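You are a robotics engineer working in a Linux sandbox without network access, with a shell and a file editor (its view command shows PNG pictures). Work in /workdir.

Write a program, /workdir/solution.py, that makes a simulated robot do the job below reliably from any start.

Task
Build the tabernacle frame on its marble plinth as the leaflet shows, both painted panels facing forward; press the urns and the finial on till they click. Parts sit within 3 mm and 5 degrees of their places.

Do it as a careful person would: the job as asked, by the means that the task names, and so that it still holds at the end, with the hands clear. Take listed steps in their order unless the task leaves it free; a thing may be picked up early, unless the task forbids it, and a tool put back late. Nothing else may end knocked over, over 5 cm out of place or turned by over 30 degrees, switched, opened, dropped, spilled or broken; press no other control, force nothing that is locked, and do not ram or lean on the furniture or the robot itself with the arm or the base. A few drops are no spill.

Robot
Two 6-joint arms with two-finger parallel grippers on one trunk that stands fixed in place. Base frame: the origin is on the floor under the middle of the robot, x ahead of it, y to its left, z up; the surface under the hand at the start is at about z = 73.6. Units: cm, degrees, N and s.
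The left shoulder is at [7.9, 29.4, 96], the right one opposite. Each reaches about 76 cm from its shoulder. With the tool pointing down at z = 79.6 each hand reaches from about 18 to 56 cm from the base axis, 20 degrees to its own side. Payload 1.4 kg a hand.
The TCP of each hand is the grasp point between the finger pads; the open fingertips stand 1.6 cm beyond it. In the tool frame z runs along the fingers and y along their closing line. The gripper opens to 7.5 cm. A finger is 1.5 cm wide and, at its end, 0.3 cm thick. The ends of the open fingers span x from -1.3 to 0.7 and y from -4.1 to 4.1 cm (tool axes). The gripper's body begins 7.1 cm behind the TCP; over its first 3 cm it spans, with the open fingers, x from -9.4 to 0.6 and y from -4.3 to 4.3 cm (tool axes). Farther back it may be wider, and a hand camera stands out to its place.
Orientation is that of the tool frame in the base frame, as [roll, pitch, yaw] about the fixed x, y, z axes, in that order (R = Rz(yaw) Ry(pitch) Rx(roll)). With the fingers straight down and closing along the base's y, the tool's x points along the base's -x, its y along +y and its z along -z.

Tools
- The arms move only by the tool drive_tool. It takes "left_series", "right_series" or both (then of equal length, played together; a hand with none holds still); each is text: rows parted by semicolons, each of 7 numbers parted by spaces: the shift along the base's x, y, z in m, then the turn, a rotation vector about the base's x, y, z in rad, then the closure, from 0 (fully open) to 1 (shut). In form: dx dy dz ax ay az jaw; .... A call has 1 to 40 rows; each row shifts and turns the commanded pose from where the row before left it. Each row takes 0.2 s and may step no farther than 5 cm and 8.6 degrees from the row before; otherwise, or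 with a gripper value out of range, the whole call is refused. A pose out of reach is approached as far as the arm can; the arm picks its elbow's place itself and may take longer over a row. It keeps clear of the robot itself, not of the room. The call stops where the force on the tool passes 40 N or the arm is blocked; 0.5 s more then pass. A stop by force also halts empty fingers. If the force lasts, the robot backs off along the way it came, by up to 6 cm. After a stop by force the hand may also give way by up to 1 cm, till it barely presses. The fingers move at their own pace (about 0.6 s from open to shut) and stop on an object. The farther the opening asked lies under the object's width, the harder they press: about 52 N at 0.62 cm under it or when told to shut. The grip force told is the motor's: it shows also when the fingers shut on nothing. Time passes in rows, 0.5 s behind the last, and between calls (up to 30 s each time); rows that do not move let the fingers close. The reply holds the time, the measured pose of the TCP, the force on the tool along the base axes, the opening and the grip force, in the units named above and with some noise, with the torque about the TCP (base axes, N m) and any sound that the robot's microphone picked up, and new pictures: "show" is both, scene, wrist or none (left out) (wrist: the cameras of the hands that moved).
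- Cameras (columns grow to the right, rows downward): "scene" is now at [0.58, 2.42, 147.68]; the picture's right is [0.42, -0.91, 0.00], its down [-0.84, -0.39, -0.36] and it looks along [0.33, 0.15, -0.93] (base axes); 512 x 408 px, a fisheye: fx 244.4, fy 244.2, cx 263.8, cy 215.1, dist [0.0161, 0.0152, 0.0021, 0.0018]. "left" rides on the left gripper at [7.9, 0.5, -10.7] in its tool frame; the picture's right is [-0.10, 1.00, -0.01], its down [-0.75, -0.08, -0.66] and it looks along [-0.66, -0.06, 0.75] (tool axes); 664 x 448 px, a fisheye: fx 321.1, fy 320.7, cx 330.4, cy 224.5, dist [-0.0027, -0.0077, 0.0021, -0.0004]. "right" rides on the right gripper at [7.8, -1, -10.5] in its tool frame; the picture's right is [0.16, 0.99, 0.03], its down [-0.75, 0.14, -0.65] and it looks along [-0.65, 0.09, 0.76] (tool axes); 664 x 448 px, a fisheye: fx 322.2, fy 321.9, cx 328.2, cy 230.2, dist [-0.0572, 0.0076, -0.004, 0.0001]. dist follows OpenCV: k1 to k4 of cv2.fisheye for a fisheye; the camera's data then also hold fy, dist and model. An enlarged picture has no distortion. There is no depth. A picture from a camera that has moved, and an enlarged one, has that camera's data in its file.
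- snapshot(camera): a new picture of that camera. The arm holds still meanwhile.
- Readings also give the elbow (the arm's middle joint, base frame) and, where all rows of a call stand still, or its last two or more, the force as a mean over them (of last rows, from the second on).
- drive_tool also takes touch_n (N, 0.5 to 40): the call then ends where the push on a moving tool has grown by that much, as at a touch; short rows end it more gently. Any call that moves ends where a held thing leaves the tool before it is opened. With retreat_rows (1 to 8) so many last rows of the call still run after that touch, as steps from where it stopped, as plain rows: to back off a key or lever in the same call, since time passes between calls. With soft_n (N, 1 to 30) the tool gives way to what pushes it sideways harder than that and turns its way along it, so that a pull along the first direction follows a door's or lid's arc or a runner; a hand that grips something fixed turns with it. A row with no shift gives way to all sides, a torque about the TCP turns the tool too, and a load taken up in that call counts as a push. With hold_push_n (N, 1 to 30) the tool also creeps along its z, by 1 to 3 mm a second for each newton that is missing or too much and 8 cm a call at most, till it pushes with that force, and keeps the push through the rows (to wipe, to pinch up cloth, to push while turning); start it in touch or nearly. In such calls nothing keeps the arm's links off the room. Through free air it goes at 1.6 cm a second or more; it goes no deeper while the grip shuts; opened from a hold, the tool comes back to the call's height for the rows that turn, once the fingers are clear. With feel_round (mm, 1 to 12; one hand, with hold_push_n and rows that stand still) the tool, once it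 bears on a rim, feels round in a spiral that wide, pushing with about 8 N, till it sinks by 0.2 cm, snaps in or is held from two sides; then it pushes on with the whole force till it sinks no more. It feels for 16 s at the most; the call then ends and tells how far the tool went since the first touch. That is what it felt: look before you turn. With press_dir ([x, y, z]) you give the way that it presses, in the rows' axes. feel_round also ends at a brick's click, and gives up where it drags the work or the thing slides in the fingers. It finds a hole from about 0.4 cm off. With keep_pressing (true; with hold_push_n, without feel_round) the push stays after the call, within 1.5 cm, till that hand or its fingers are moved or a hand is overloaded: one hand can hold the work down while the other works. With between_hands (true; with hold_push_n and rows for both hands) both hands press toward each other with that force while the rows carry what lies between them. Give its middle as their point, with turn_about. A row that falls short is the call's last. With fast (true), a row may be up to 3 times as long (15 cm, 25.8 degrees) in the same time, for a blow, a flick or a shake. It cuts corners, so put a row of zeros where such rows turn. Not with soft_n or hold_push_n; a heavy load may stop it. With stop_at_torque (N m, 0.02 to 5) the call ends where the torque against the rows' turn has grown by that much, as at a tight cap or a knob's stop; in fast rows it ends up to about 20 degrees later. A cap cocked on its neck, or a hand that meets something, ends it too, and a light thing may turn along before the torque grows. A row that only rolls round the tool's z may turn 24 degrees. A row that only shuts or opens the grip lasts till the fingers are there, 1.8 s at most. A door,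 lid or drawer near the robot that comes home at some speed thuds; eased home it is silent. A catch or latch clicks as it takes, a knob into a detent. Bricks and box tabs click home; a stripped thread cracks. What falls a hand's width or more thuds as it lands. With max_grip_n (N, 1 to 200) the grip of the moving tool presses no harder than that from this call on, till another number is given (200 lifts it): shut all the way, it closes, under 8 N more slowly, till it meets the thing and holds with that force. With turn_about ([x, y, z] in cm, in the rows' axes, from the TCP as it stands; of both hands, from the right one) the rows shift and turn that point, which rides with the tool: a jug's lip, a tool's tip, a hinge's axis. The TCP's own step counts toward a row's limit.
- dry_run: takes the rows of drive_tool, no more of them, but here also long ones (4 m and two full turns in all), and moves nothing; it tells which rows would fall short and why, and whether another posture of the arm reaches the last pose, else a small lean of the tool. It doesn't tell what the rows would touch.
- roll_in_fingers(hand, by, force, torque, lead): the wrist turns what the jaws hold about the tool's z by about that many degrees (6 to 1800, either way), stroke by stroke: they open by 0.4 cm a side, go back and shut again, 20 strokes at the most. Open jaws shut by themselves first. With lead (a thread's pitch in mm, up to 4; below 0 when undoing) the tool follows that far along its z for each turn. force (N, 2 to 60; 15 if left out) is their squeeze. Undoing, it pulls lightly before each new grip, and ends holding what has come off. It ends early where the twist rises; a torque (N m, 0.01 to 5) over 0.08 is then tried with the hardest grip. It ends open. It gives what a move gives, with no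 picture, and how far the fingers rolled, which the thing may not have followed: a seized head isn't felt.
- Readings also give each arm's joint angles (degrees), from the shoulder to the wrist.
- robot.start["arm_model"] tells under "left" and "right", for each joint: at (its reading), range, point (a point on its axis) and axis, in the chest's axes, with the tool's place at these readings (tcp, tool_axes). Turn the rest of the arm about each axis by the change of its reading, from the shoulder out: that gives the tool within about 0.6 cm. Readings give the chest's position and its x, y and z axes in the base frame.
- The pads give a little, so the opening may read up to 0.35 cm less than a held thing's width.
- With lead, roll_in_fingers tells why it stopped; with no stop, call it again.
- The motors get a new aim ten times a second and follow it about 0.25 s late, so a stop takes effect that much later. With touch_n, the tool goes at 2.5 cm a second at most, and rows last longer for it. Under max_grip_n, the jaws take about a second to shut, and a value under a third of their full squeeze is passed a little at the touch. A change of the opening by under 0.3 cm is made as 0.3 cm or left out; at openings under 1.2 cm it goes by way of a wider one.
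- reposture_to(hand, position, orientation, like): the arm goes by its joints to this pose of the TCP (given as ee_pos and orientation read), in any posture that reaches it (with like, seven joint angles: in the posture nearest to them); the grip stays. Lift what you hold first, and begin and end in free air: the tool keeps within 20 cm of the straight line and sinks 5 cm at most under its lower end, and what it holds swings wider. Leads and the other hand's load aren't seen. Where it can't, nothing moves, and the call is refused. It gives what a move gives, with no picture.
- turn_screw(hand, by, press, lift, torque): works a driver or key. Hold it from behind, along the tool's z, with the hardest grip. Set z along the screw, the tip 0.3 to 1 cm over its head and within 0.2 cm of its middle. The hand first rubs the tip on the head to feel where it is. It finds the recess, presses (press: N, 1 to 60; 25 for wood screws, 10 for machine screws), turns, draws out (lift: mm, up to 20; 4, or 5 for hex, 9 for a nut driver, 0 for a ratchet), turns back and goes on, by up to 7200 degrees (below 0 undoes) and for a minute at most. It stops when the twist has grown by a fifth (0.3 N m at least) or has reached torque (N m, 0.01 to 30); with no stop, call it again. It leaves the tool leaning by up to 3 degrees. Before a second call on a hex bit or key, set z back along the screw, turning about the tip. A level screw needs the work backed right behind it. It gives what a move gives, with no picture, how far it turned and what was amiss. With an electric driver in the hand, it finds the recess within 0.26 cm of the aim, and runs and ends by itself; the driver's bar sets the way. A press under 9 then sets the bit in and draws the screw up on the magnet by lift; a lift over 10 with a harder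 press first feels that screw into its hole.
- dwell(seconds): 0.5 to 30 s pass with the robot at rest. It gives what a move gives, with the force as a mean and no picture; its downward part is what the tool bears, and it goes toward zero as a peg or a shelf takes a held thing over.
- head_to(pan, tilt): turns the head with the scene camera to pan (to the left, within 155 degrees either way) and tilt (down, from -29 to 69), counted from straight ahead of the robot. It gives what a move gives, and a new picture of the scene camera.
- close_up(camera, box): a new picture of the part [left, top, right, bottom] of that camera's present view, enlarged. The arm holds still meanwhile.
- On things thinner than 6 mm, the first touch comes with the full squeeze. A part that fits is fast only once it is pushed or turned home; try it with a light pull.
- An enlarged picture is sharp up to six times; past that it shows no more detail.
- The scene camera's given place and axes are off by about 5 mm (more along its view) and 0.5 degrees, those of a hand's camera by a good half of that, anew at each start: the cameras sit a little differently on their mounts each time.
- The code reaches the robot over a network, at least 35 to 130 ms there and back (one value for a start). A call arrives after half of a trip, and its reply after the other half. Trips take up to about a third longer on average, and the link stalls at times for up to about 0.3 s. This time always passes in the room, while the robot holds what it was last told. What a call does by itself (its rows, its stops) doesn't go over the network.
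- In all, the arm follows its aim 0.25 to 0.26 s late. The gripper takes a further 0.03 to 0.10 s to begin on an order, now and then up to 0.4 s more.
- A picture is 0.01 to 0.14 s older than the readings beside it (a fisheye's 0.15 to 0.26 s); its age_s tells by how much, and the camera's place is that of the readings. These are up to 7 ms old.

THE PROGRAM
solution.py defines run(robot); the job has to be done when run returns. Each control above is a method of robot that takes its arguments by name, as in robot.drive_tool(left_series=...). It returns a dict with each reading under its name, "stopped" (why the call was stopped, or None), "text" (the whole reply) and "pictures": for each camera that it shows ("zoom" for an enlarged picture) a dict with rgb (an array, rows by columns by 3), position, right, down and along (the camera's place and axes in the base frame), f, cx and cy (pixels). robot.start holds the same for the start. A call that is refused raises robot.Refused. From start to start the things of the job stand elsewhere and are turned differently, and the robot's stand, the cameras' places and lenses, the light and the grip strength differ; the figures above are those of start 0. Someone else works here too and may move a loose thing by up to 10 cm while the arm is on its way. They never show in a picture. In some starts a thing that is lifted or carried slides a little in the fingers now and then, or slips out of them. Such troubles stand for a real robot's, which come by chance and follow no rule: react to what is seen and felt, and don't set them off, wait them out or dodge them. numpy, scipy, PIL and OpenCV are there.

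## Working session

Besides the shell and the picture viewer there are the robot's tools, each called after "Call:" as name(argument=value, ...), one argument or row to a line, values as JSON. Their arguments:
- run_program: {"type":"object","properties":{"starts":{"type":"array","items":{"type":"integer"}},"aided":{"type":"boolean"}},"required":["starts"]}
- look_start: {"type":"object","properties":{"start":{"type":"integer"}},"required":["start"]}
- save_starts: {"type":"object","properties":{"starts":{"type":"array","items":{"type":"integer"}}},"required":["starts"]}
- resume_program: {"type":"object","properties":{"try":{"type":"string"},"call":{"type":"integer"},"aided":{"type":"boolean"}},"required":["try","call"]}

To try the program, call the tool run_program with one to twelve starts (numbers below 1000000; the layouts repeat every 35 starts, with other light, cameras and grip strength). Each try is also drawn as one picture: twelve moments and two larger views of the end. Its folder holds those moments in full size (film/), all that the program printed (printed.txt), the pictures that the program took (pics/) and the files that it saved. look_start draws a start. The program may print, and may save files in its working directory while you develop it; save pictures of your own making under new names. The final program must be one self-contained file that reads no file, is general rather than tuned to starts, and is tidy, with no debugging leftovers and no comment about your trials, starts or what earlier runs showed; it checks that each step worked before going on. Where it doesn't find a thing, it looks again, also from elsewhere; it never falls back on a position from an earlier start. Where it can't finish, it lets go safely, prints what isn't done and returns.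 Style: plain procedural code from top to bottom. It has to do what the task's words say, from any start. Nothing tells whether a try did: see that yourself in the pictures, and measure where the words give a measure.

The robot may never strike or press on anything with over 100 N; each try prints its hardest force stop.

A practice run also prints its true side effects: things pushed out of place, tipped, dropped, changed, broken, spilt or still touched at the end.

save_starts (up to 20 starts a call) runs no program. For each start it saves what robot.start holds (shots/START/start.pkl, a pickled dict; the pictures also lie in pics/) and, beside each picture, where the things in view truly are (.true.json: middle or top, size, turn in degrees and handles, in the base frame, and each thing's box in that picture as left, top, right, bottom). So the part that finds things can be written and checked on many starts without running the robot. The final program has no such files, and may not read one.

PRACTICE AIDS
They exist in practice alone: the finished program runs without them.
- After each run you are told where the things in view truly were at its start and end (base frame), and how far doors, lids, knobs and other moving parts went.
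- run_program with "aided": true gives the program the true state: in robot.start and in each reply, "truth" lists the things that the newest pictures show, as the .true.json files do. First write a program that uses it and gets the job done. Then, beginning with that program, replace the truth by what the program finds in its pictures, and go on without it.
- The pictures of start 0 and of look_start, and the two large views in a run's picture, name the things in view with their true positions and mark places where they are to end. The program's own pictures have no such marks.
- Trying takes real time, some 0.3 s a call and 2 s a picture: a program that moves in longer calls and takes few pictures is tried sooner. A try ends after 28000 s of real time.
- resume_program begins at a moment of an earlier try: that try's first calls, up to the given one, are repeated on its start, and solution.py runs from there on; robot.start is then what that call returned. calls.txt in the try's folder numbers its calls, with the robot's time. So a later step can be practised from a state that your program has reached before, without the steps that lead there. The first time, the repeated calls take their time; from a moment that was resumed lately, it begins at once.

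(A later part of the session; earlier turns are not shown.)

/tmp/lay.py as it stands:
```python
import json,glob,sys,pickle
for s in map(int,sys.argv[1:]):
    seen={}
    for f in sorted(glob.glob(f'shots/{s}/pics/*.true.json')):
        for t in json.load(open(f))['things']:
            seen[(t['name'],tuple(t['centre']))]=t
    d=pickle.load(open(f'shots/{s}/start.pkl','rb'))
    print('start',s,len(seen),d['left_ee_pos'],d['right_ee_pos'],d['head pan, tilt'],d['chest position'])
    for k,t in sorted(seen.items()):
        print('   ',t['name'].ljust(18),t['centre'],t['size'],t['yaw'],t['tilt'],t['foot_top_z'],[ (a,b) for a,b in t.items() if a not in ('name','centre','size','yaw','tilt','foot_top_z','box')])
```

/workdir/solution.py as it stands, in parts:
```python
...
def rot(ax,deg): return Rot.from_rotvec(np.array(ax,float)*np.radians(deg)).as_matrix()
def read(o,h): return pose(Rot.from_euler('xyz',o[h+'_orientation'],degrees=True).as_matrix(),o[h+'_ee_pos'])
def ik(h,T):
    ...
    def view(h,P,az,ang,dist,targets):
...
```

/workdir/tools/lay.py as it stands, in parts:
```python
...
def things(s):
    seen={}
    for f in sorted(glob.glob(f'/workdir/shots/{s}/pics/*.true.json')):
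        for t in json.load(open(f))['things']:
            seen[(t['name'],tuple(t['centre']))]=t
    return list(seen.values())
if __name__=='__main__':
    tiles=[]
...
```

Call:
run_program(
  starts=[0],
)

```text
start 0: the program ran to its end; ended at 70 s after 122 calls; force stops 0; side effects: none; picture: runs/009_start0/film.png
truly, at the start (base frame, cm): marble plinth middle [37.2, 19.0, 76.1], turned 17.0 degrees; blue pedestal middle [36.3, -14.7, 77.0], turned -38.0 degrees; column base middle [51.8, 9.6, 75.8], turned -116.0 degrees; red column middle [45.8, -11.0, 80.3], turned -20.0 degrees; column capital middle [49.5, -16.8, 75.3], turned -115.0 degrees; blue pedestal middle [43.3, 0.5, 77.0], turned 35.0 degrees; column base middle [28.8, -33.0, 75.8], turned 147.0 degrees; red column middle [45.3, -21.8, 80.3], turned -34.0 degrees; column capital middle [61.7, -15.8, 75.3], turned 75.0 degrees; blue apron panel middle [55.4, 13.1, 76.3], turned 85.0 degrees; gilt sill middle [35.6, 45.9, 75.1], turned -86.0 degrees; landscape panel middle [53.0, -19.7, 81.0], turned 85.0 degrees; blue frieze middle [42.5, 41.0, 76.6], turned 83.0 degrees; gilt cornice middle [52.0, 41.6, 75.4], turned 81.0 degrees; gilt pediment middle [62.9, 46.2, 76.8], turned 127.0 degrees; gilt urn middle [34.7, 5.4, 75.7], turned 156.0 degrees
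truly, at the end (base frame, cm): marble plinth middle [37.2, 19.0, 76.1], turned 17.0 degrees; blue pedestal middle [36.3, -14.7, 77.0], turned -38.0 degrees; column base middle [51.8, 9.6, 75.8], turned -116.0 degrees; red column middle [45.8, -11.0, 80.3], turned -20.0 degrees; column capital middle [49.5, -16.8, 75.3], turned -115.0 degrees; blue pedestal middle [43.3, 0.5, 77.0], turned 35.0 degrees; column base middle [28.8, -33.0, 75.8], turned 147.0 degrees; red column middle [45.3, -21.8, 80.3], turned -34.0 degrees; column capital middle [61.7, -15.8, 75.3], turned 75.0 degrees; blue apron panel middle [55.4, 13.1, 76.3], turned 85.0 degrees; gilt sill middle [35.6, 45.9, 75.1], turned -86.0 degrees; landscape panel middle [53.0, -19.7, 81.0], turned 85.0 degrees; blue frieze middle [42.5, 41.0, 76.6], turned 83.0 degrees; gilt cornice middle [52.0, 41.6, 75.4], turned 81.0 degrees; gilt pediment middle [62.9, 46.2, 76.8], turned 127.0 degrees; gilt urn middle [34.7, 5.4, 75.7], turned 156.0 degrees
no [53, -19, 80] -105 70 (array([ 25.13514359,  75.0594113 ,  13.75      ,  79.34652986,
        41.05402401, -74.45868489]), np.float64(1.4752620432992656))
```

```bash
cd /workdir; cat > /tmp/g.py <<'E'
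import sys; sys.path.insert(0,'/workdir/exp')
from lib0 import *
import cv2
log=pickle.load(open('/workdir/runs/009_start0/log.pkl','rb'))
sel=[(16,2),(18,2),(18,3),(20,2),(20,3),(25,2),(25,3),(8,2),(7,3),(13,2),(22,2),(17,3)]
t=[]
for i,j in sel:
    im=cv2.resize(log[i][2][j]['rgb'][::-1,::-1,::-1],(400,400),interpolation=cv2.INTER_AREA); cv2.putText(im,f'{i},{j}',(3,15),0,.5,(0,255,0)); t.append(im)
cv2.imwrite('/workdir/v/a.png',np.vstack([np.hstack(t[k*4:k*4+4]) for k in range(3)]))
E
python /tmp/g.py
```

```text
(no output)
```

View /workdir/v/a.png

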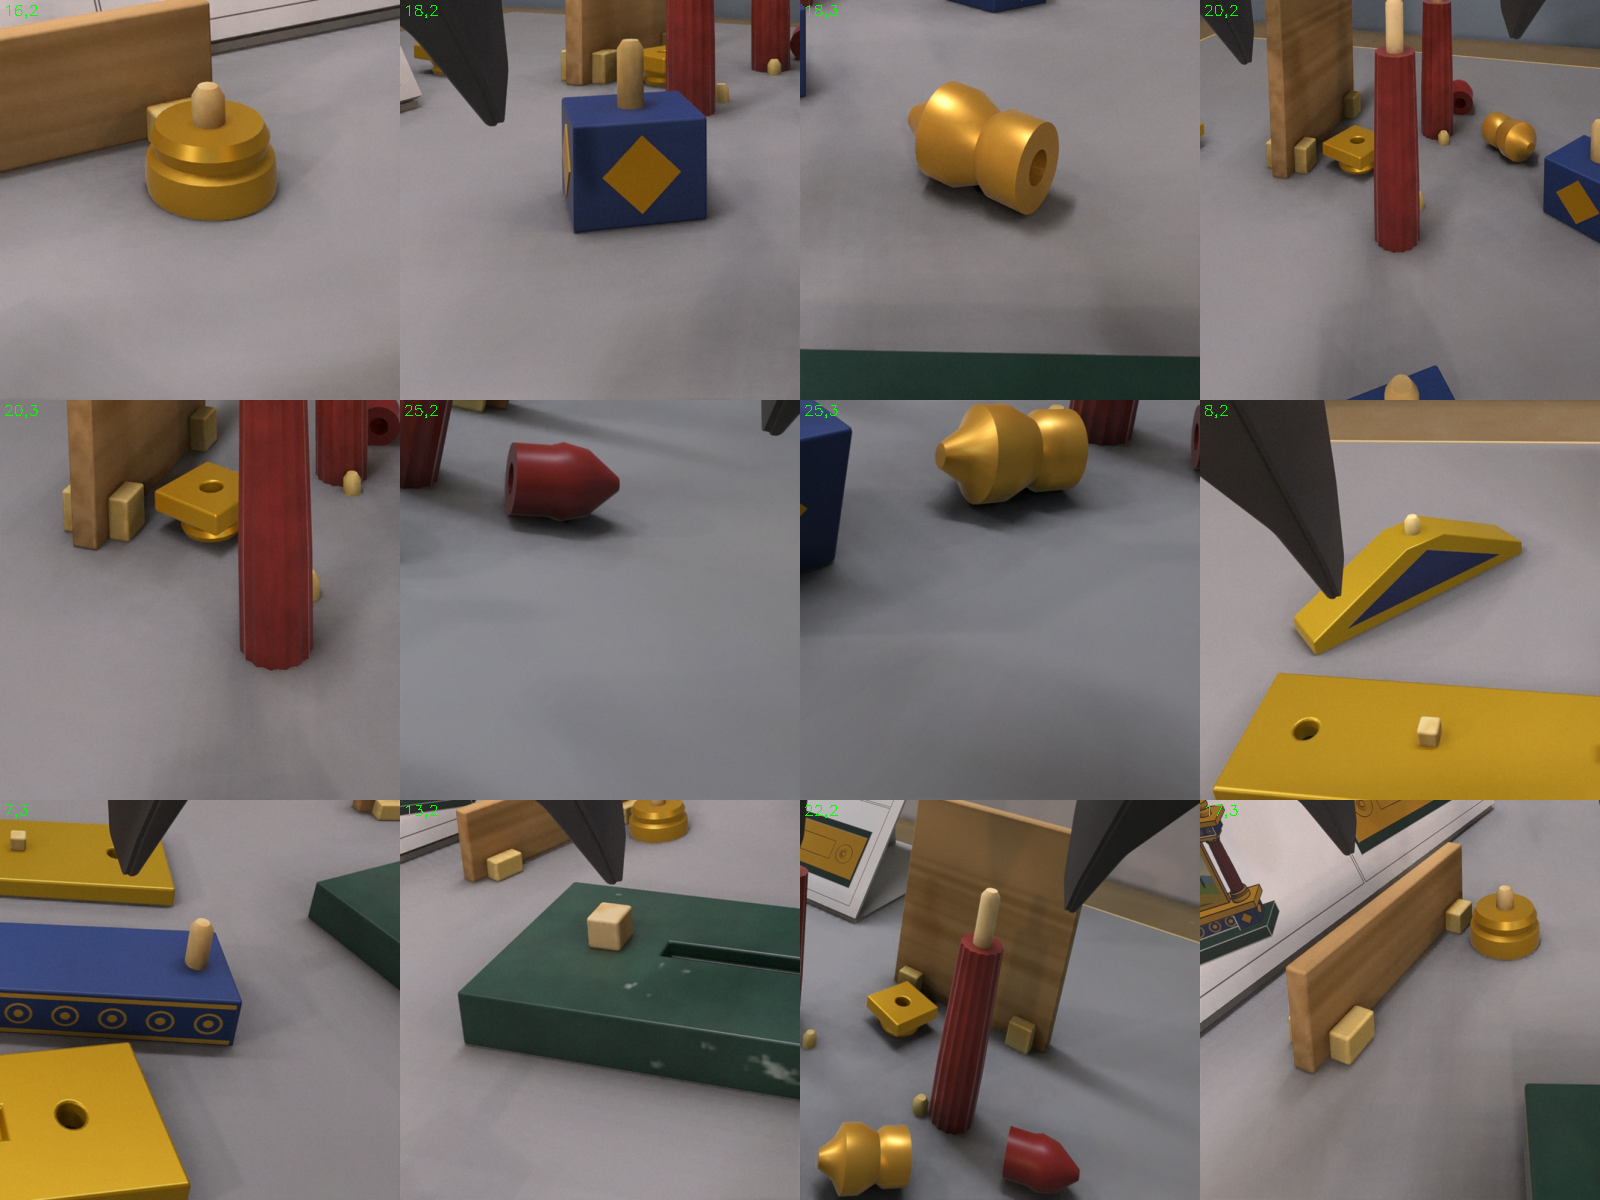

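```bash
cd /workdir; mkdir -p src; cat > src/00_head.py <<'E'
"""Build the tabernacle frame on its plinth with two soft arms.

Lengths are in cm and angles in degrees. A pose is a 4 x 4 matrix in the base frame.
"""
import itertools

import cv2
import numpy as np
from scipy.spatial import ConvexHull
from scipy.spatial.transform import Rotation

E
cat > src/10_geom.py <<'E'

# ---------------------------------------------------------------- poses

X, Y, Z = np.eye(3)
inverse = np.linalg.inv


def length(v):
    return np.sqrt((np.asarray(v) ** 2).sum(-1))


def unit(v):
    return v / np.maximum(length(v), 1e-12)[..., None]


def dot(a, b):
    return (a * b).sum(-1)


def pose(axes, position):
    matrix = np.eye(4)
    matrix[:3, :3], matrix[:3, 3] = axes, position
    return matrix


def shift(offset):
    return pose(np.eye(3), offset)


def turn(vector, about=np.zeros(3)):
    """Rotation by a rotation vector in degrees, about a point."""
    axes = Rotation.from_rotvec(vector, degrees=True).as_matrix()
    return pose(axes, about - axes @ about)


def turn_between(start, end):
    return Rotation.from_matrix(end[:3, :3] @ start[:3, :3].T).as_rotvec(degrees=True)


def moved(matrix, points):
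    return np.asarray(points, float) @ matrix[:3, :3].T + matrix[:3, 3]


def angle(a, b):
    return np.degrees(np.arccos(np.clip(dot(unit(a), unit(b)), -1, 1)))


def heading(v):
    return np.degrees(np.arctan2(v[..., 1], v[..., 0]))


def compass(count):
    a = np.arange(count) * 2 * np.pi / count
    return np.stack([np.cos(a), np.sin(a), 0 * a], -1)


def spaced(a, b, step):
    """Points along a segment, none of them on its ends."""
    count = int(length(b - a) / step) + 1
    return a + ((np.arange(count) + 0.5) / count)[:, None] * (b - a)

E
cat > src/20_shapes.py <<'E'

# ---------------------------------------------------------------- shapes
# A shape is made of convex solids (they hide and they collide), edge samples (point, tangent,
# the two faces' normals, bevel), flank samples of turned surfaces (centre, radius, normal)
# and skin samples (point, normal, paint).

MAT, GOLD, BLUE, RED, WOOD, MARBLE, PLAIN = range(7)
EDGE_STEP, SKIN_STEP = 0.22, 0.55


def table(*columns):
    """Samples from columns that hold a row for each sample or one row for all."""
    columns = [np.atleast_2d(np.asarray(c, float)) for c in columns]
    return np.hstack([np.broadcast_to(c, (len(columns[0]), c.shape[1])) for c in columns])


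def piece(solids=(), edges=(), flanks=(), skin=()):
    return {'solids': list(solids), 'edges': list(edges), 'flanks': list(flanks), 'skin': list(skin)}


def edge(a, b, first, second, bevel=0.0):
    inset = bevel * (first + second) / (1 + first @ second)
    along = unit(b - a)
    return table(spaced(a + bevel * along, b - bevel * along, EDGE_STEP) - inset, along, first, second, bevel)


def face_skin(corners, normal, paint):
    u = unit(corners[1] - corners[0])
    frame = np.stack([u, np.cross(normal, u)])
    flat = (corners - corners[0]) @ frame.T
    lines = [spaced(flat.min(0)[[k]], flat.max(0)[[k]], SKIN_STEP)[:, 0] for k in range(2)]
    grid = np.stack(np.meshgrid(*lines), -1).reshape(-1, 2)
    sides = ConvexHull(flat).equations
    grid = grid[(grid @ sides[:, :2].T + sides[:, 2]).max(1) < 0]
    return table(corners[0] + grid @ frame, normal, paint)


def prism(outline, sweep, paint, bevel):
    """A convex outline, anticlockwise about the vector along which it is swept."""
    low, axis = np.array(outline, float), unit(sweep)
    normals = unit(np.cross(np.roll(low, -1, 0) - low, axis))
    edges, skin = [], [face_skin(low, -axis, paint), face_skin(low + sweep, axis, paint)]
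    for k, (a, b) in enumerate(zip(low, np.roll(low, -1, 0))):
        edges += [edge(a, b, normals[k], -axis, bevel), edge(a + sweep, b + sweep, normals[k], axis, bevel),
                  edge(a, a + sweep, normals[k - 1], normals[k], bevel)]
        skin.append(face_skin(np.array([a, b, b + sweep, a + sweep]), normals[k], paint))
    return piece([np.vstack([low, low + sweep])], edges, skin=skin)


def rectangle(long, wide, z, x=0.0, y=0.0):
    return np.array([[x + i * long / 2, y + j * wide / 2, z] for i, j in ((-1, -1), (1, -1), (1, 1), (-1, 1))])


def block(long, wide, foot, top, paint, bevel=0.0, x=0.0, y=0.0):
    return prism(rectangle(long, wide, foot, x, y), (top - foot) * Z, paint, bevel)


def rim(centre, radius, first, second):
    """A circular edge; the faces' normals are given as (outward, upward)."""
    out = compass(max(12, int(2 * np.pi * radius / EDGE_STEP)))
    return table(centre + radius * out, np.cross(Z, out), first[0] * out + first[1] * Z,
                 second[0] * out + second[1] * Z, 0)


def turned(profile, paint, x=0.0):
    """A solid of revolution from (radius, height) pairs, foot first."""
    profile = np.array(profile, float)
    normals = np.vstack([[0, -1], unit(np.diff(profile, axis=0))[:, ::-1] * [1, -1], [0, 1]])
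    made, out = piece(), compass(12)
    for k, (radius, z) in enumerate(profile):
        if normals[k] @ normals[k + 1] < 0.75:
            made['edges'].append(rim(x * X + z * Z, radius, normals[k], normals[k + 1]))
    for a, b, normal in zip(profile, profile[1:], normals[1:]):
        made['solids'].append(np.vstack([x * X + z * Z + radius * out for radius, z in (a, b)]))
        made['flanks'] += [table(x * X + z * Z, radius, normal) for radius, z in spaced(a, b, EDGE_STEP * 0.7)]
        made['skin'] += [table(x * X + z * Z + radius * out, normal[0] * out + normal[1] * Z, paint)
                         for radius, z in spaced(a, b, SKIN_STEP)]
    return made


def marking(corners, normal):
    corners = np.array(corners, float)
    return piece(edges=[edge(a, b, normal, normal) for a, b in zip(corners, np.roll(corners, -1, 0))])


def bore(radius, z, x=0.0, up=1):
    return piece(edges=[rim(x * X + z * Z, radius, (0, up), (0, up))])


def shape(pieces, scale=1.0):
    def joined(key, width, lengths):
        rows = np.vstack([np.zeros((0, width))] + [r for p in pieces for r in p[key]])
        rows[:, lengths] *= scale
        return rows

    solids = [s * scale for p in pieces for s in p['solids']]
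    planes = [np.unique(ConvexHull(s).equations.round(5), axis=0) for s in solids]
    most, corners = max(map(len, planes)), np.vstack(solids)
    low, high = corners.min(0), corners.max(0)
    middle = (low + high) / 2
    return {'solids': solids, 'planes': np.array([p[np.arange(most) % len(p)] for p in planes]),
            'corners': corners, 'middle': middle, 'size': high - low, 'radius': length(corners - middle).max(),
            'edges': joined('edges', 13, [0, 1, 2, 12]), 'flanks': joined('flanks', 6, [0, 1, 2, 3]),
            'skin': joined('skin', 7, [0, 1, 2])}

E
cat > src/30_camera.py <<'E'

# ---------------------------------------------------------------- pictures

def camera_pose(picture):
    axes = np.stack([picture['right'], picture['down'], picture['along']], 1)
    return pose(Rotation.from_matrix(axes).as_matrix(), picture['position'])


def make_view(picture, camera):
    """A picture made ready for fitting; camera is a dict that holds the pose."""
    rgb = picture['rgb'].astype(np.float32)
    return {'camera': camera, 'rgb': rgb, 'size': np.array(rgb.shape[1::-1]), 'dist': picture.get('dist'),
            'focal': np.array([picture['f'], picture.get('fy', picture['f'])]),
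            'centre': np.array([picture['cx'], picture['cy']]) - PIXEL_SHIFT,
            'tones': tones(cv2.GaussianBlur(rgb, (0, 0), 0.8))}


PIXEL_SHIFT = 0.5


def tones(rgb):
    """Brightness and two hues on a logarithmic scale; the hues weigh more, as shadows leave them alone."""
    mix = np.array([[0.33, 0.33, 0.33], [1.0, -1.0, 0.0], [0.5, 0.5, -1.0]], np.float32)
    return np.log(rgb + 30) @ mix.T


def project(view, points):
    local = moved(inverse(view['camera']['pose']), points)
    if view['dist'] is None:
        flat = local[..., :2] / np.maximum(local[..., 2:], 1e-3)
    else:
        off = np.arctan2(length(local[..., :2]), local[..., 2])
        bent = off * (1 + sum(k * np.minimum(off, 1.3) ** (2 * n + 2) for n, k in enumerate(view['dist'])))
        flat = unit(local[..., :2]) * bent[..., None]
    return view['centre'] + view['focal'] * flat


def in_frame(view, pixels, border=3):
    inside = ((pixels > border) & (pixels < view['size'] - 1 - border)).all(-1)
    if view['dist'] is not None:
        inside &= length((pixels - view['centre']) / view['focal']) < 0.98
    return inside


def sample(image, pixels):
    flat = pixels.reshape(-1, 2).astype(np.float32)
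    padded = np.resize(flat, (len(flat) // 1024 + 1, 1024, 2)) if len(flat) else np.zeros((1, 1, 2), np.float32)
    values = cv2.remap(image, padded, None, cv2.INTER_LINEAR, borderMode=cv2.BORDER_REPLICATE)
    return values.reshape(-1, *image.shape[2:])[:len(flat)].reshape(pixels.shape[:-1] + image.shape[2:])


def hidden(eye, points, things):
    """Which of the points have one of the things between them and the eye."""
    covered = np.zeros(len(points), bool)
    far = length(points - eye)
    rays = (points - eye) / far[:, None]
    for thing in things:
        form, halo = thing['shape'], thing.get('halo', 0.0)
        middle, radius = moved(thing['pose'], form['middle']) - eye, form['radius'] + halo
        depth = rays @ middle
        near = np.flatnonzero(~covered & (middle @ middle - depth ** 2 < radius ** 2) & (depth - radius < far))
        if not len(near):
            continue
        normals, offsets = form['planes'][..., :3], form['planes'][..., 3]
        outside = normals @ moved(inverse(thing['pose']), eye) + offsets - halo
        rate = normals @ (rays[near] @ thing['pose'][:3, :3]).T + 1e-12
        meet = -outside[..., None] / rate
        enter = np.where(rate < 0, meet, 0.0).max(1)
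        leave = np.where(rate > 0, meet, np.inf).min(1)
        covered[near] = (np.minimum(leave, far[near]) - enter > 0.08).any(0)
    return covered


def contour(thing, eye):
    """Points, tangents and weights of the edges that a thing shows to an eye, and their sample numbers."""
    eye = moved(inverse(thing['pose']), eye)
    point, tangent, first, second, bevel = np.split(thing['shape']['edges'], [3, 6, 9, 12], 1)
    sight = unit(eye - point)
    facing = np.sort([dot(first, sight), dot(second, sight)], 0)
    between, across = unit(first + second), unit(np.cross(tangent, sight))
    outline = facing[0] < 0
    point = point + bevel * np.where(outline[:, None], across * np.sign(dot(across, between))[:, None], between)
    bend = dot(first, second)
    weight = np.where(outline | (bend > 0.999), 1.0, 0.3 * (bend < 0.75)) * (facing[1] > 0.12)
    weight *= np.where(np.abs(facing[0]) < 0.06, 0.3, 1)
    points, tangents, weights = [point], [tangent], [weight]
    centre, radius, outward, upward = np.split(thing['shape']['flanks'], [3, 4, 5], 1)
    level = (eye - centre) * [1, 1, 0]
    cosine = (radius - upward * (eye - centre)[:, 2:] / outward) / length(level)[:, None]
    for side in (-1, 1):
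        out = cosine * unit(level) + side * np.sqrt(np.maximum(1 - cosine ** 2, 0)) * np.cross(Z, unit(level))
        points.append(centre + radius * out)
        tangents.append(outward * Z - upward * out)
        weights.append(1.0 * (np.abs(cosine[:, 0]) < 0.9))
    weights = np.concatenate(weights)
    shown = np.flatnonzero(weights)
    return (moved(thing['pose'], np.vstack(points)[shown]), np.vstack(tangents)[shown] @ thing['pose'][:3, :3].T,
            weights[shown], shown)


def seen_contour(view, thing, things):
    """The part of a thing's contour that a view shows."""
    eye = view['camera']['pose'][:3, 3]
    found = contour(thing, eye)
    keep = np.flatnonzero(in_frame(view, project(view, found[0])))
    keep = keep[~hidden(eye, found[0][keep], things)]
    return [column[keep] for column in found]


def pixel_normals(view, points, tangents):
    pixels = project(view, points)
    along = unit(project(view, points + 0.01 * tangents) - pixels)
    return pixels, along[:, ::-1] * [1, -1]


def edge_candidates(view, pixels, normals, reach, count=4):
    """Offsets along each normal at which the picture has an edge running the right way, and their strengths."""
    steps = np.arange(-reach - 2, reach + 3)
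    along = normals[:, ::-1] * [1, -1]
    line = pixels[:, None] + steps[:, None] * normals[:, None]
    before, on, after = (sample(view['tones'], line + k * along[:, None]) for k in (-1.5, 0, 1.5))
    profile = (before + on + after) / 3
    slope = length(profile[:, 2:] - profile[:, :-2]) / 2
    sideways = length(after - before)[:, 2:-2] / 3
    left, peak, right = slope[:, :-2], slope[:, 1:-1], slope[:, 2:]
    strength = np.where((peak > left) & (peak >= right) & (peak > 0.014) & (peak > 1.5 * sideways), peak, 0)
    offset = steps[2:-2] + 0.5 * (right - left) / np.maximum(2 * peak - left - right, 1e-6) * (strength > 0)
    best = np.argsort(-strength, 1)[:, :count]
    return np.take_along_axis(offset, best, 1), np.take_along_axis(strength, best, 1)


def edge_field(view, blur):
    """Edge directions as doubled angles, nearly independent of contrast."""
    if 'field' not in view:
        gx, gy = (cv2.Sobel(view['tones'], cv2.CV_32F, 1 - k, k, scale=1 / 8) for k in range(2))
        xx, yy, xy = dot(gx, gx), dot(gy, gy), dot(gx, gy)
        view['field'] = np.dstack([xx - yy, 2 * xy]) / (xx + yy + 0.03 ** 2)[..., None]
    return cv2.GaussianBlur(view['field'], (0, 0), blur)


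def doubled(normals):
    return np.stack([normals[:, 0] ** 2 - normals[:, 1] ** 2, 2 * normals[:, 0] * normals[:, 1]], 1)

E
cat > tools/build.py <<'E'
import glob,sys
def source(extra=(),upto='99'):
    s='\n'.join(open(f).read().rstrip('\n')+'\n' for f in sorted(glob.glob('/workdir/src/*.py')) if f.split('/')[-1][:2]<=upto)
    for e in extra: s+='\n\n'+open(e).read()
    return s
if __name__=='__main__':
    open('/workdir/solution.py','w').write(source(sys.argv[1:]))
    open('/workdir/tools/sol.py','w').write(source())
E
cat > tools/dims.py <<'E'
from sol import *
D0=dict(span=7.7,pr=.39,pt=.24,pc=.3,hole=.46,
 pl=21.9,pw=7.5,ph=2.1,pb=.04,tw=1.2,th=3.2,tb=.1,sl=11.1,sw=1.0,
 dw=3.8,dh=3.05,dp=5.0,db=.08,dia=1.05,diz=1.52,
 b1=1.58,bz1=.72,b2=1.25,bz2=.92,b3=1.4,bz3=1.3,b4=1.15,bz4=1.65,bp=2.5,
 c1=1.04,c2=.92,ch=9.4,cp=11.6,
 k1=1.1,kz1=.25,k2=.95,kz2=.4,k3=1.3,kz3=.85,kw=3.0,kh=1.6,gb=.08,
 al=10.8,aw=.8,ah=3.5,wb=.05,
 il=20.5,iw=5.2,ih=1.2,isl=10.9,isw=1.25,
 ll=10.6,lw=1.0,lh=13.0,
 fl=18.9,fw=3.8,fh=2.2,fp=4.1,
 ol=21.3,ow=5.6,oh=1.1,ot=.7,ox=3.2,op=1.8,
 ml=12.7,mw=2.4,me=.7,mt=1.05,mh=3.7,mp=4.5,mx=4.4,mz=.7,my=.5,mu=2.9,
 u1=1.0,uz1=.8,u2=.75,uz2=1.15,u3=1.18,uz3=2.0,u4=1.05,uz4=2.55,u5=.45,uz5=2.9,u6=.25,uz6=3.5,uh=.43,
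 n1=.92,nz1=1.0,n2=1.0,nz2=1.4,n3=.75,nz3=2.1,n4=.15,nz4=2.9)
def make(kind,D):
    globals().update(D)
    def peg(a,b,x=0): return turned([(pr,a),(pr,b-pc),(pt,b)],PLAIN,x)
    E=(-1,1)
    if kind=='plinth': return [block(pl,pw,0,ph,MARBLE,pb),marking(rectangle(sl,sw,ph),Z)]+[block(tw,tw,ph,th,PLAIN,tb,e*span) for e in E]
    if kind=='pedestal': return [block(dw,dw,0,dh,BLUE,db),peg(dh,dp)]+[marking([n*(dw/2+.01)+diz*Z+dia*v for v in (Z,np.cross(Z,n),-Z,-np.cross(Z,n))],n) for n in compass(4)]
    if kind=='base': return [turned([(b1,0),(b1,bz1),(b2,bz2),(b3,bz3),(b4,bz4)],GOLD),peg(bz4,bp)]
    if kind=='column': return [turned([(c1,0),(c2,ch)],RED),peg(ch,cp)]
    if kind=='capital': return [turned([(k1,0),(k1,kz1),(k2,kz2),(k3,kz3)],GOLD),block(kw,kw,kz3,kh,GOLD,gb),bore(hole,kh)]
    if kind=='apron': return [block(al,aw,0,ah,WOOD,wb)]
    if kind=='landscape': return [block(ll,lw,0,lh,WOOD,wb)]
    if kind=='sill': return [block(il,iw,0,ih,GOLD,gb),marking(rectangle(isl,isw,ih),Z)]+[bore(hole,ih,e*span) for e in E]
    if kind=='frieze': return [block(fl,fw,0,fh,BLUE,db)]+[peg(fh,fp,e*span) for e in E]
    if kind=='cornice': return [block(ol,ow,0,oh,GOLD,gb)]+[bore(hole,oh,e*span) for e in E]+[block(ot,ot,oh,op,PLAIN,tb,e*ox) for e in E]
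    if kind=='pediment':
        o=[(ml/2,0),(ml/2,me),(mt,mh),(-mt,mh),(-ml/2,me),(-ml/2,0)]
        return [prism([(x,mw/2,z) for x,z in o],-mw*Y,GOLD,gb),peg(mh,mp)]+[marking([(x,e*(mw/2+.01),z) for x,z in [(mx,mz),(my,mu),(-my,mu),(-mx,mz)]],e*Y) for e in E]
    if kind=='urn': return [turned([(u1,0),(u1,uz1),(u2,uz2),(u3,uz3),(u4,uz4),(u5,uz5),(u6,uz6)],GOLD),bore(uh,0,up=-1)]
    if kind=='finial': return [turned([(n1,0),(n1,nz1),(n2,nz2),(n3,nz3),(n4,nz4)],RED),bore(uh,0,up=-1)]
KIND={'marble plinth':'plinth','blue pedestal':'pedestal','column base':'base','red column':'column','column capital':'capital','blue apron panel':'apron','gilt sill':'sill','landscape panel':'landscape','blue frieze':'frieze','gilt cornice':'cornice','gilt pediment':'pediment','gilt urn':'urn','red finial':'finial'}
E
cat > tools/ba.py <<'E'
import sys,pickle,os; sys.path.insert(0,'/workdir/tools')
import build; open('/workdir/tools/sol.py','w').write(build.source())
from sol import *
from dims import D0,make,KIND
import lay
def finger(sg):
    S=[(1.75,-.6,.6,.35),(0,-1.7,.85,1.1),(-2,-3.2,1.,2.),(-3.6,-4.8,1.1,3.1),(-5,-9,1.1,3.1),(-7,-9,1.1,3.1)]
    R=[np.array([[x,sg*y,z] for x in (a,b) for y in (0,t)]) for z,a,b,t in S]
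    return shape([piece([np.vstack(p) for p in zip(R,R[1:])])])
FING={sg:finger(sg) for sg in (-1,1)}
BODY=shape([block(10,10,-9,-6,PLAIN,x=-4.4)])
def rd(o,h): return pose(Rotation.from_euler('xyz',o[h+'_orientation'],degrees=True).as_matrix(),o[h+'_ee_pos'])
def grip(cam):
    if 'mount' not in cam: return []
    T=cam['pose']@inverse(cam['mount'])
    return [dict(shape=FING[s],pose=T@shift(s*3.75*Y),halo=.5) for s in FING]+[dict(shape=BODY,pose=T,halo=.5)]
def draw(view,things,occ,sc=1):
    im=cv2.resize(view['rgb'].astype(np.uint8)[...,::-1],None,fx=sc,fy=sc,interpolation=cv2.INTER_CUBIC)
    for t in things:
        p,_,w,_=seen_contour(view,t,occ)
        for u,k in zip(project(view,p),w): cv2.circle(im,tuple(np.round(((u+.5)*sc-.5)*8).astype(int)),6,(0,255,0) if k>.5 else (255,0,255),-1,cv2.LINE_AA,3)
    return im
def coarse(view,things,occ,R=60):
    pts,tan,w=[np.concatenate(c) for c in zip(*[seen_contour(view,t,occ)[:3] for t in things])]
    cam=view['camera'];T0=cam['pose'];F=edge_field(view,2.5);best=(-1,)
    g=np.stack(np.meshgrid(*[np.arange(-R,R+1,2.)]*2),-1).reshape(-1,2)
    k=max(1,len(pts)//500);pts,tan,w=pts[::k],tan[::k],w[::k]
    for a in np.arange(-6,6.1,1.5):
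        cam['pose']=T0@turn(a*Z);u,n=pixel_normals(view,pts,tan)
        s=np.einsum('gnk,nk->g',sample(F,u[None]+g[:,None]),doubled(n)*w[:,None])/w.sum()
        if s.max()>best[0]: best=(s.max(),a,g[s.argmax()])
    d=np.degrees(best[2]/view['focal'])
    cam['pose']=T0@turn(best[1]*Z)@turn([d[1],-d[0],0]); return best
def adjust(views,things,D,sig,keys,fixed=False):
    cams=[]
    for v in views:
        if not any(c is v['camera'] for c in cams): cams.append(v['camera'])
    ix={id(c):6*i for i,c in enumerate(cams+things)};n0=6*len(ix);N=n0+len(keys)+2
    H=np.zeros((N,N));b=np.zeros(N)
    var={}
    for kind in set(t['kind'] for t in things):
        s0=shape(make(kind,D));var[kind]=[]
        for j,k in enumerate(keys):
            p=make(kind,{**D,k:D[k]+1e-5})
            e=np.vstack([r for q in p for r in q['edges']]);f=np.vstack([np.zeros((0,6))]+[r for q in p for r in q['flanks']])
            if e.shape==s0['edges'].shape and f.shape==s0['flanks'].shape and (abs(e-s0['edges']).max()>0 or (len(f) and abs(f-s0['flanks']).max()>0)): var[kind].append((j,dict(edges=e,flanks=f)))
        for t in things:
            if t['kind']==kind: t['shape']=s0
    res=[]
    for v in views:
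        cam=v['camera'];occ=things+grip(cam);eye=cam['pose'][:3,3];vr=[]
        for t in things:
            p,tan,w,idx=seen_contour(v,t,occ)
            if len(p)<5: continue
            u,n=pixel_normals(v,p,tan)
            g=np.stack([dot(project(v,p+.01*a)-u,n)/.01 for a in np.eye(3)],1)
            s=np.maximum(sig*length(g),.7)
            off,st=edge_candidates(v,u,n,int(3*np.median(s))+1)
            like=st/(st+.03)*np.exp(-.5*(off/s[:,None])**2);k=like.argmax(1);r=off[np.arange(len(k)),k];L=like.max(1)
            W=w*L/(like.sum(1)+.15)/(.5**2+(.02*length(g))**2)
            cols=[np.arange(6)+ix[id(cam)],np.arange(6)+ix[id(t)],[N-2,N-1]]
            J=[-g,-np.cross(p-eye,g),g,np.cross(p-t['pose'][:3,3],g),n]
            for j,sh in var[t['kind']]:
                q,_,_,i2=contour(dict(t,shape=sh),eye)
                m=np.clip(np.searchsorted(i2,idx),0,len(i2)-1)
                J.append((dot(q[m]-p,g)/1e-5*(i2[m]==idx))[:,None]);cols.append([n0+j])
            J=np.hstack(J);c=np.concatenate(cols)
            H[np.ix_(c,c)]+=J.T@(J*W[:,None]);b[c]+=J.T@(W*r)
            vr.append(np.c_[L>.3,abs(r)/length(g)][w>.5])
        v['res']=np.vstack(vr) if vr else np.zeros((1,2)); res.append(v['res'])
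    for c in cams: H[ix[id(c)]+np.arange(6),ix[id(c)]+np.arange(6)]+=[10,10,10,3000,3000,3000]
    for t in things:
        i=ix[id(t)]+np.arange(6);lying=t['kind'] in('urn','finial')
        sd=np.array([.03,.03,.0005,1e-5,1e-5,.01]) if not lying else np.array([1,1,.1,.1,.1,.5])
        if fixed and not lying: sd=sd*.01
        e=np.r_[t['pose0'][:3,3]-t['pose'][:3,3],np.radians(turn_between(t['pose'],t['pose0']))]
        H[i,i]+=1/sd**2;b[i]+=e/sd**2
    for j,k in enumerate(keys): H[n0+j,n0+j]+=1/.05**2;b[n0+j]+=(D0[k]-D[k])/.05**2*.2
    H[N-1,N-1]+=1;H[N-2,N-2]+=1
    pp=np.linalg.solve(H,b)[-2:]
    H[N-1,N-1]+=1e12;H[N-2,N-2]+=1e12
    d=np.linalg.solve(H,b)
    for c in cams+things:
        e=d[ix[id(c)]:][:6];c['pose']=shift(e[:3])@turn(np.degrees(e[3:]),c['pose'][:3,3])@c['pose']
    for j,k in enumerate(keys): D[k]+=d[n0+j]
    res=np.vstack(res);print('sig',sig,'inl %.2f'%res[:,0].mean(),'med err %.4f'%np.median(res[res[:,0]>0,1]),'pp',pp.round(2),flush=True)
if __name__=='__main__':
    D=dict(D0);things=[]
    for t in lay.things(0)+[dict(name='gilt urn',centre=[39.9,-19.8,75.7],yaw=0,tilt=86),dict(name='red finial',centre=[42.7,-26.3,75.5],yaw=0,tilt=86)]:
        k=KIND[t['name']];s=shape(make(k,D))
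        if t['tilt']:
            hd={34.7:-35,39.9:130,42.7:-92}[t['centre'][0]]
            T=shift(t['centre'])@turn(hd*Z)@turn(86*Y)@shift(-s['middle'])
        else: T=shift(t['centre'][:2]+[74.53])@turn(t['yaw']*Z)
        things.append(dict(kind=k,shape=s,pose=T,pose0=T))
    log=pickle.load(open('/workdir/runs/009_start0/log.pkl','rb'))
    views=[];wide=[];sc=None
    for h,o,ims in log:
        if h=='scene' and sc: cam=sc
        else: cam=dict(pose=camera_pose(ims[0]),given=camera_pose(ims[0]),hand=h,o=o)
        if o: cam['mount']=inverse(rd(o,h))@cam['pose']
        vs=[make_view(p,cam) for p in ims]
        for v in vs: v['rgb']=v['rgb'].astype(np.uint8)
        if cam is not sc: print(h,coarse(vs[0],things,things+grip(cam),40)); del vs[0]['field']
        if h=='scene': sc=cam
        views+=vs;wide+=vs[:1]
    for sig in (.5,.4,.3,.2,.15,.1): adjust(wide,things,D,sig,[],True)
    for sig in (.1,.08,.06,.04,.04,.03,.03): adjust(views,things,D,sig,list(D))
    print({k:round(float(v),3) for k,v in D.items()})
    print([round(v['res'][:,0].mean(),2).item() for v in views])
    for v in views: del v['tones']
    pickle.dump((D,things,views),open('/workdir/v/ba.pkl','wb'))
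E
time python tools/ba.py
```

```text
scene (np.float64(0.5562493159043261), np.float64(0.0), array([-12.,  -2.]))
left (np.float64(0.48652906685400477), np.float64(-4.5), array([-6., 10.]))
left (np.float64(0.5061124082376759), np.float64(-4.5), array([-6., 12.]))
left (np.float64(0.5530912005929641), np.float64(-1.5), array([-10.,   6.]))
left (np.float64(0.5018401645481737), np.float64(0.0), array([-8.,  6.]))
left (np.float64(0.49537267775082766), np.float64(-4.5), array([ 2., -2.]))
left (np.float64(0.40597822949727663), np.float64(-6.0), array([-4.,  6.]))
left (np.float64(0.4061091422956652), np.float64(-4.5), array([-6., 10.]))
left (np.float64(0.4276752016141194), np.float64(-1.5), array([-14.,  10.]))
left (np.float64(0.3476726320735732), np.float64(-4.5), array([-2.,  4.]))
left (np.float64(0.40651450820518875), np.float64(-3.0), array([-10.,  16.]))
left (np.float64(0.3344923052644299), np.float64(-6.0), array([-6., 14.]))
left (np.float64(0.32790041688622906), np.float64(-3.0), array([-12.,  16.]))
left (np.float64(0.28597730753863837), np.float64(-6.0), array([-6.,  6.]))
left (np.float64(0.33332524121848484), np.float64(-4.5), array([-12.,  20.]))
right (np.float64(0.3437139410033707), np.float64(0.0), array([-8., 20.]))
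right (np.float64(0.30215627511294646), np.float64(-1.5), array([-6., 24.]))
right (np.float64(0.3971399816430323), np.float64(0.0), array([-14.,   6.]))
right (np.float64(0.36419206380592073), np.float64(-3.0), array([-6., 12.]))
right (np.float64(0.2461604358298603), np.float64(-3.0), array([ 2., 28.]))
right (np.float64(0.31099446614044), np.float64(-3.0), array([-4., 28.]))
right (np.float64(0.31824771772794885), np.float64(-4.5), array([-2., 40.]))
sig 0.5 inl 0.81 med err 0.1694 pp [0.46 0.56]
sig 0.4 inl 0.83 med err 0.1172 pp [3.48 1.09]
sig 0.3 inl 0.83 med err 0.0970 pp [3.71 0.98]
sig 0.2 inl 0.80 med err 0.0878 pp [2.77 0.32]
sig 0.15 inl 0.77 med err 0.0787 pp [2.22 0.1 ]
sig 0.1 inl 0.67 med err 0.0649 pp [ 1.86 -0.1 ]
sig 0.1 inl 0.77 med err 0.0539 pp [-0.08 -0.08]
sig 0.08 inl 0.81 med err 0.0275 pp [-0.11 -0.15]
sig 0.06 inl 0.80 med err 0.0225 pp [-0.1  -0.12]
sig 0.04 inl 0.79 med err 0.0204 pp [-0.09 -0.11]
sig 0.04 inl 0.79 med err 0.0196 pp [-0.1 -0.1]
sig 0.03 inl 0.78 med err 0.0189 pp [-0.11 -0.1 ]
sig 0.03 inl 0.79 med err 0.0188 pp [-0.11 -0.1 ]
{'span': 7.491, 'pr': 0.394, 'pt': 0.242, 'pc': 0.246, 'hole': 0.43, 'pl': 21.925, 'pw': 7.477, 'ph': 1.903, 'pb': 0.053, 'tw': 1.269, 'th': 3.174, 'tb': 0.218, 'sl': 10.904, 'sw': 0.853, 'dw': 3.801, 'dh': 2.938, 'dp': 4.941, 'db': 0.154, 'dia': 1.143, 'diz': 1.448, 'b1': 1.521, 'bz1': 0.748, 'b2': 1.371, 'bz2': 0.909, 'b3': 1.412, 'bz3': 1.205, 'b4': 1.272, 'bz4': 1.544, 'bp': 2.462, 'c1': 1.066, 'c2': 0.907, 'ch': 9.078, 'cp': 11.594, 'k1': 1.036, 'kz1': 0.237, 'k2': 1.027, 'kz2': 0.372, 'k3': 1.145, 'kz3': 0.801, 'kw': 2.919, 'kh': 1.518, 'gb': 0.016, 'al': 10.646, 'aw': 0.81, 'ah': 3.445, 'wb': 0.005, 'il': 20.562, 'iw': 5.149, 'ih': 1.062, 'isl': 10.813, 'isw': 1.176, 'll': 10.415, 'lw': 0.966, 'lh':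 12.931, 'fl': 19.013, 'fw': 3.888, 'fh': 2.081, 'fp': 3.91, 'ol': 21.285, 'ow': 5.516, 'oh': 0.828, 'ot': 0.779, 'ox': 3.411, 'op': 1.813, 'ml': 12.673, 'mw': 2.358, 'me': 0.685, 'mt': 1.046, 'mh': 3.484, 'mp': 4.43, 'mx': 4.702, 'mz': 0.636, 'my': 0.109, 'mu': 2.937, 'u1': 1.04, 'uz1': 0.877, 'u2': 0.861, 'uz2': 1.191, 'u3': 1.2, 'uz3': 1.955, 'u4': 1.159, 'uz4': 2.557, 'u5': 0.572, 'uz5': 2.993, 'u6': 0.269, 'uz6': 3.454, 'uh': 0.41, 'n1': 0.983, 'nz1': 0.756, 'n2': 0.909, 'nz2': 1.558, 'n3': 0.787, 'nz3': 2.332, 'n4': 0.109, 'nz4': 2.915}
[0.78, 0.81, 0.54, 0.59, 0.2, 0.12, 0.18, 0.78, 0.88, 0.99, 0.86, 0.88, 0.89, 0.93, 0.92, 0.77, 0.85, 0.97, 0.84, 0.82, 0.9, 0.95, 0.9, 0.7, 0.83, 0.96, 0.82, 0.8, 0.87, 0.95, 0.77, 0.77, 0.85, 0.98, 1.0, 0.81, 0.84, 0.93, 0.85, 0.79, 0.85, 1.0, 0.99, 0.81, 0.89, 0.91, 0.94, 0.78, 0.81, 0.83, 0.89, 0.83, 0.88, 0.77, 0.98, 0.82, 0.76, 0.87, 0.95, 1.0, 0.79, 0.84, 0.81, 0.79, 0.92, 0.81, 0.78, 0.5, 0.7, 0.91, 0.81, 0.82, 0.83, 0.81, 0.69, 0.77, 0.49, 0.74, 0.91, 0.67, 0.71, 1.0, 0.43, 0.7, 0.7, 0.54, 0.48, 0.85, 0.86, 0.99, 0.96, 0.79, 0.85, 0.95, 0.99, 0.86]
real	0m50.575s
user	0m49.743s
sys	0m1.423s
```

```bash
cd /workdir; cat > tools/bav.py <<'E'
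from ba import *
D,things,views=pickle.load(open('/workdir/v/ba.pkl','rb'))
t=[]
for i in map(int,sys.argv[1:]):
    v=views[i];im=cv2.resize(draw(v,things,things+grip(v['camera'])),(520,520),interpolation=cv2.INTER_AREA)
    if v['camera']['hand']!='scene': im=im[::-1,::-1].copy()
    cv2.putText(im,str(i),(3,15),0,.5,(0,255,0));t.append(im)
cv2.imwrite('/workdir/v/a.png',np.vstack([np.hstack(t[k:k+3]) for k in range(0,len(t),3)]))
E
python tools/bav.py 0 4 5 67 76 82
```

```text
(no output)
```

View /workdir/v/a.png

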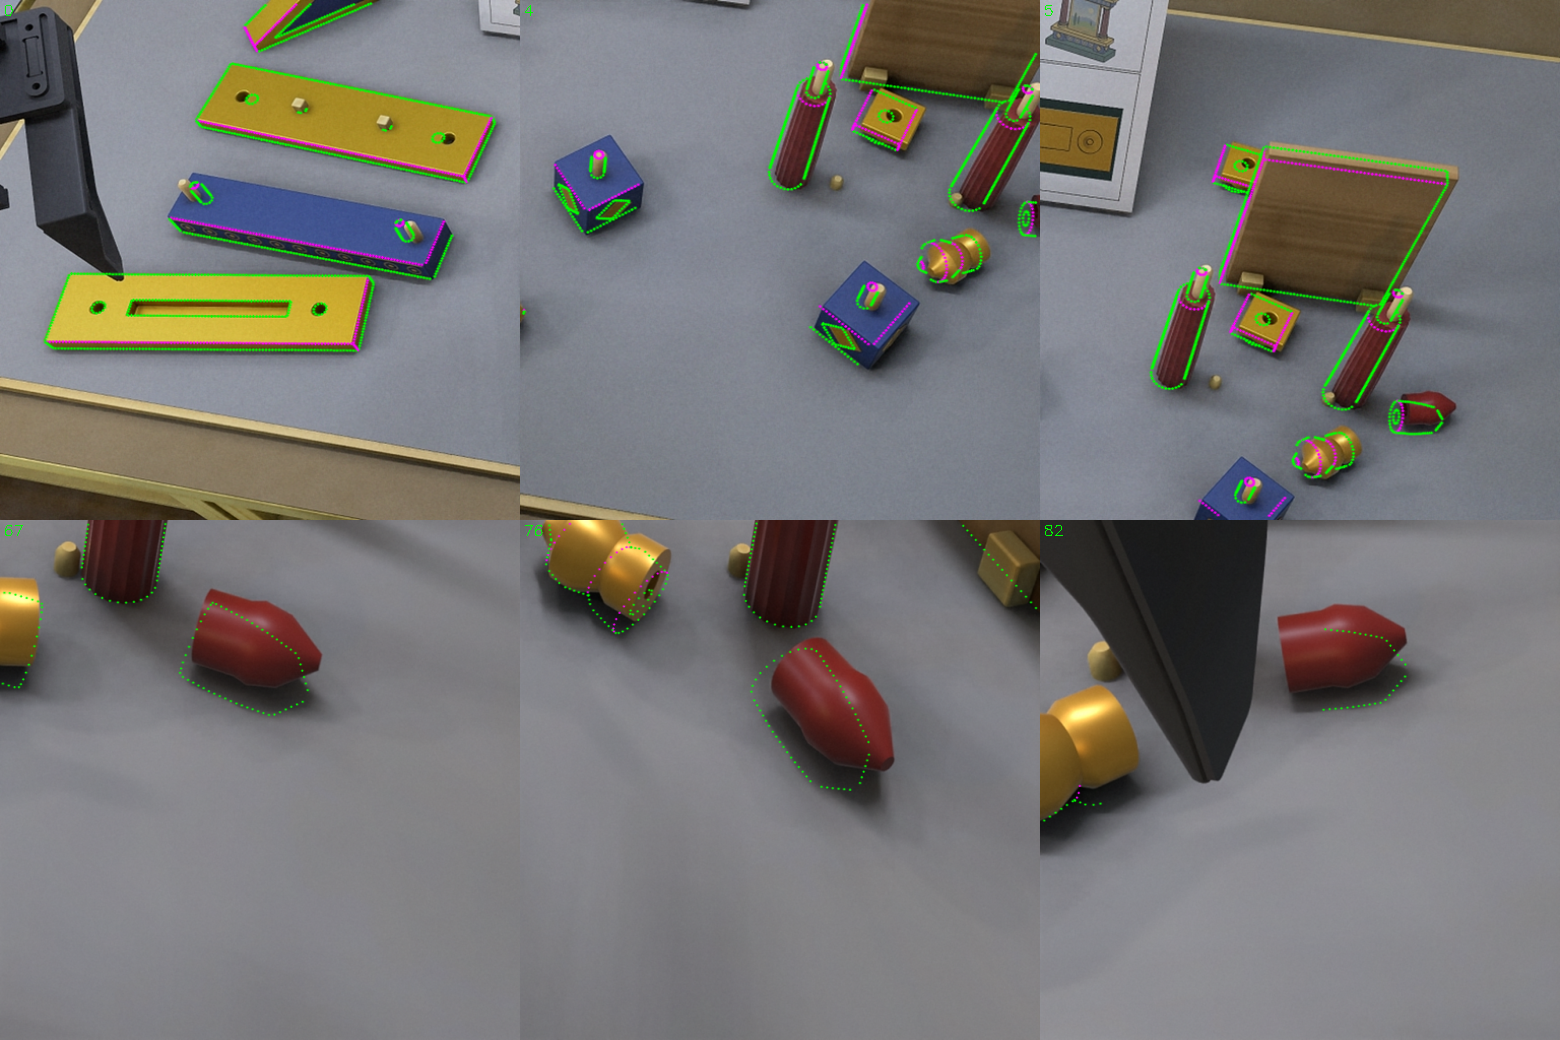

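```bash
cd /workdir; python - <<'E'
import re
s=open('src/20_shapes.py').read()
s=s.replace("    return piece([np.vstack([low, low + sweep])], edges, skin=skin)","    corners = np.vstack([low, low + sweep])\n    return piece([corners - 0.3 * bevel * np.sign(corners - corners.mean(0))], edges, skin=skin)")
open('src/20_shapes.py','w').write(s)
s=open('tools/dims.py').read()
s=s.replace("peg(fh,fp,e*span)","peg(fh,fp,e*span2)").replace("bore(hole,oh,e*span)","bore(hole,oh,e*span2)")
s=s.replace("def make(","""D0.update({'span': 7.49,'span2':8.2, 'pc': 0.25, 'hole': 0.43, 'pl': 21.925, 'pw': 7.477, 'ph': 1.903, 'pb': 0.053, 'tw': 1.23, 'th': 3.174, 'tb': 0.12, 'sl': 10.904, 'sw': 0.853, 'dw': 3.75, 'dh': 2.92, 'dp': 4.96, 'db': 0.1, 'dia': 1.143, 'diz': 1.448, 'b1': 1.521, 'bz1': 0.748, 'b2': 1.25, 'bz2': 0.909, 'b3': 1.412, 'bz3': 1.205, 'b4': 1.2, 'bz4': 1.55, 'bp': 2.462, 'c1': 1.05, 'c2': 0.907, 'ch': 9.1, 'cp': 11.62, 'kz3': 0.801, 'kw': 2.96, 'kh': 1.56, 'al': 10.75, 'ah': 3.5, 'il': 20.54, 'ih': 1.15, 'isl': 10.813, 'isw': 1.176, 'll': 10.55, 'fl': 18.92, 'fh': 2.1, 'fp': 4.08, 'oh': 0.95, 'ot': 0.75, 'ox': 3.4, 'mh': 3.55, 'mx': 4.702, 'mz': 0.636, 'my': 0.3, 'mu': 2.937})
def make(""")
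open('tools/dims.py','w').write(s)
s=open('tools/ba.py').read()
s=s.replace("views+=vs;wide+=vs[:1]","views+=vs;wide+=vs[:2]").replace("[39.9,-19.8,75.7]","[40.0,-19.9,75.7]").replace("[42.7,-26.3,75.5]","[42.9,-26.7,75.55]").replace("42.7:-92","42.7:-84")
s=s.replace("for sig in (.5,.4,.3,.2,.15,.1)","for sig in (.5,.5,.5,.4,.4,.3,.3,.2,.2,.15,.1)").replace("for sig in (.1,.08,.06,.04,.04,.03,.03)","for sig in (.25,.2,.2,.15,.15,.1,.08,.06,.04,.04,.03,.03)").replace("np.array([1,1,.1,.1,.1,.5])","np.array([1,1,.003,.1,.1,.5])")
s=s.replace("like=st/(st+.03)*","like=st/(st+.08)*").replace("L>.3","L>.2")
open('tools/ba.py','w').write(s)
E
time python tools/ba.py | tail -4;python tools/bav.py 4 50 55 67 76 60
```

```text
Traceback (most recent call last):
  File "/workdir/tools/ba.py", line 92, in <module>
    hd={34.7:-35,39.9:130,42.7:-84}[t['centre'][0]]
       ~~~~~~~~~~~~~~~~~~~~~~~~~~~~^^^^^^^^^^^^^^^^
KeyError: 40.0

real	0m0.386s
user	0m0.538s
sys	0m0.040s
```

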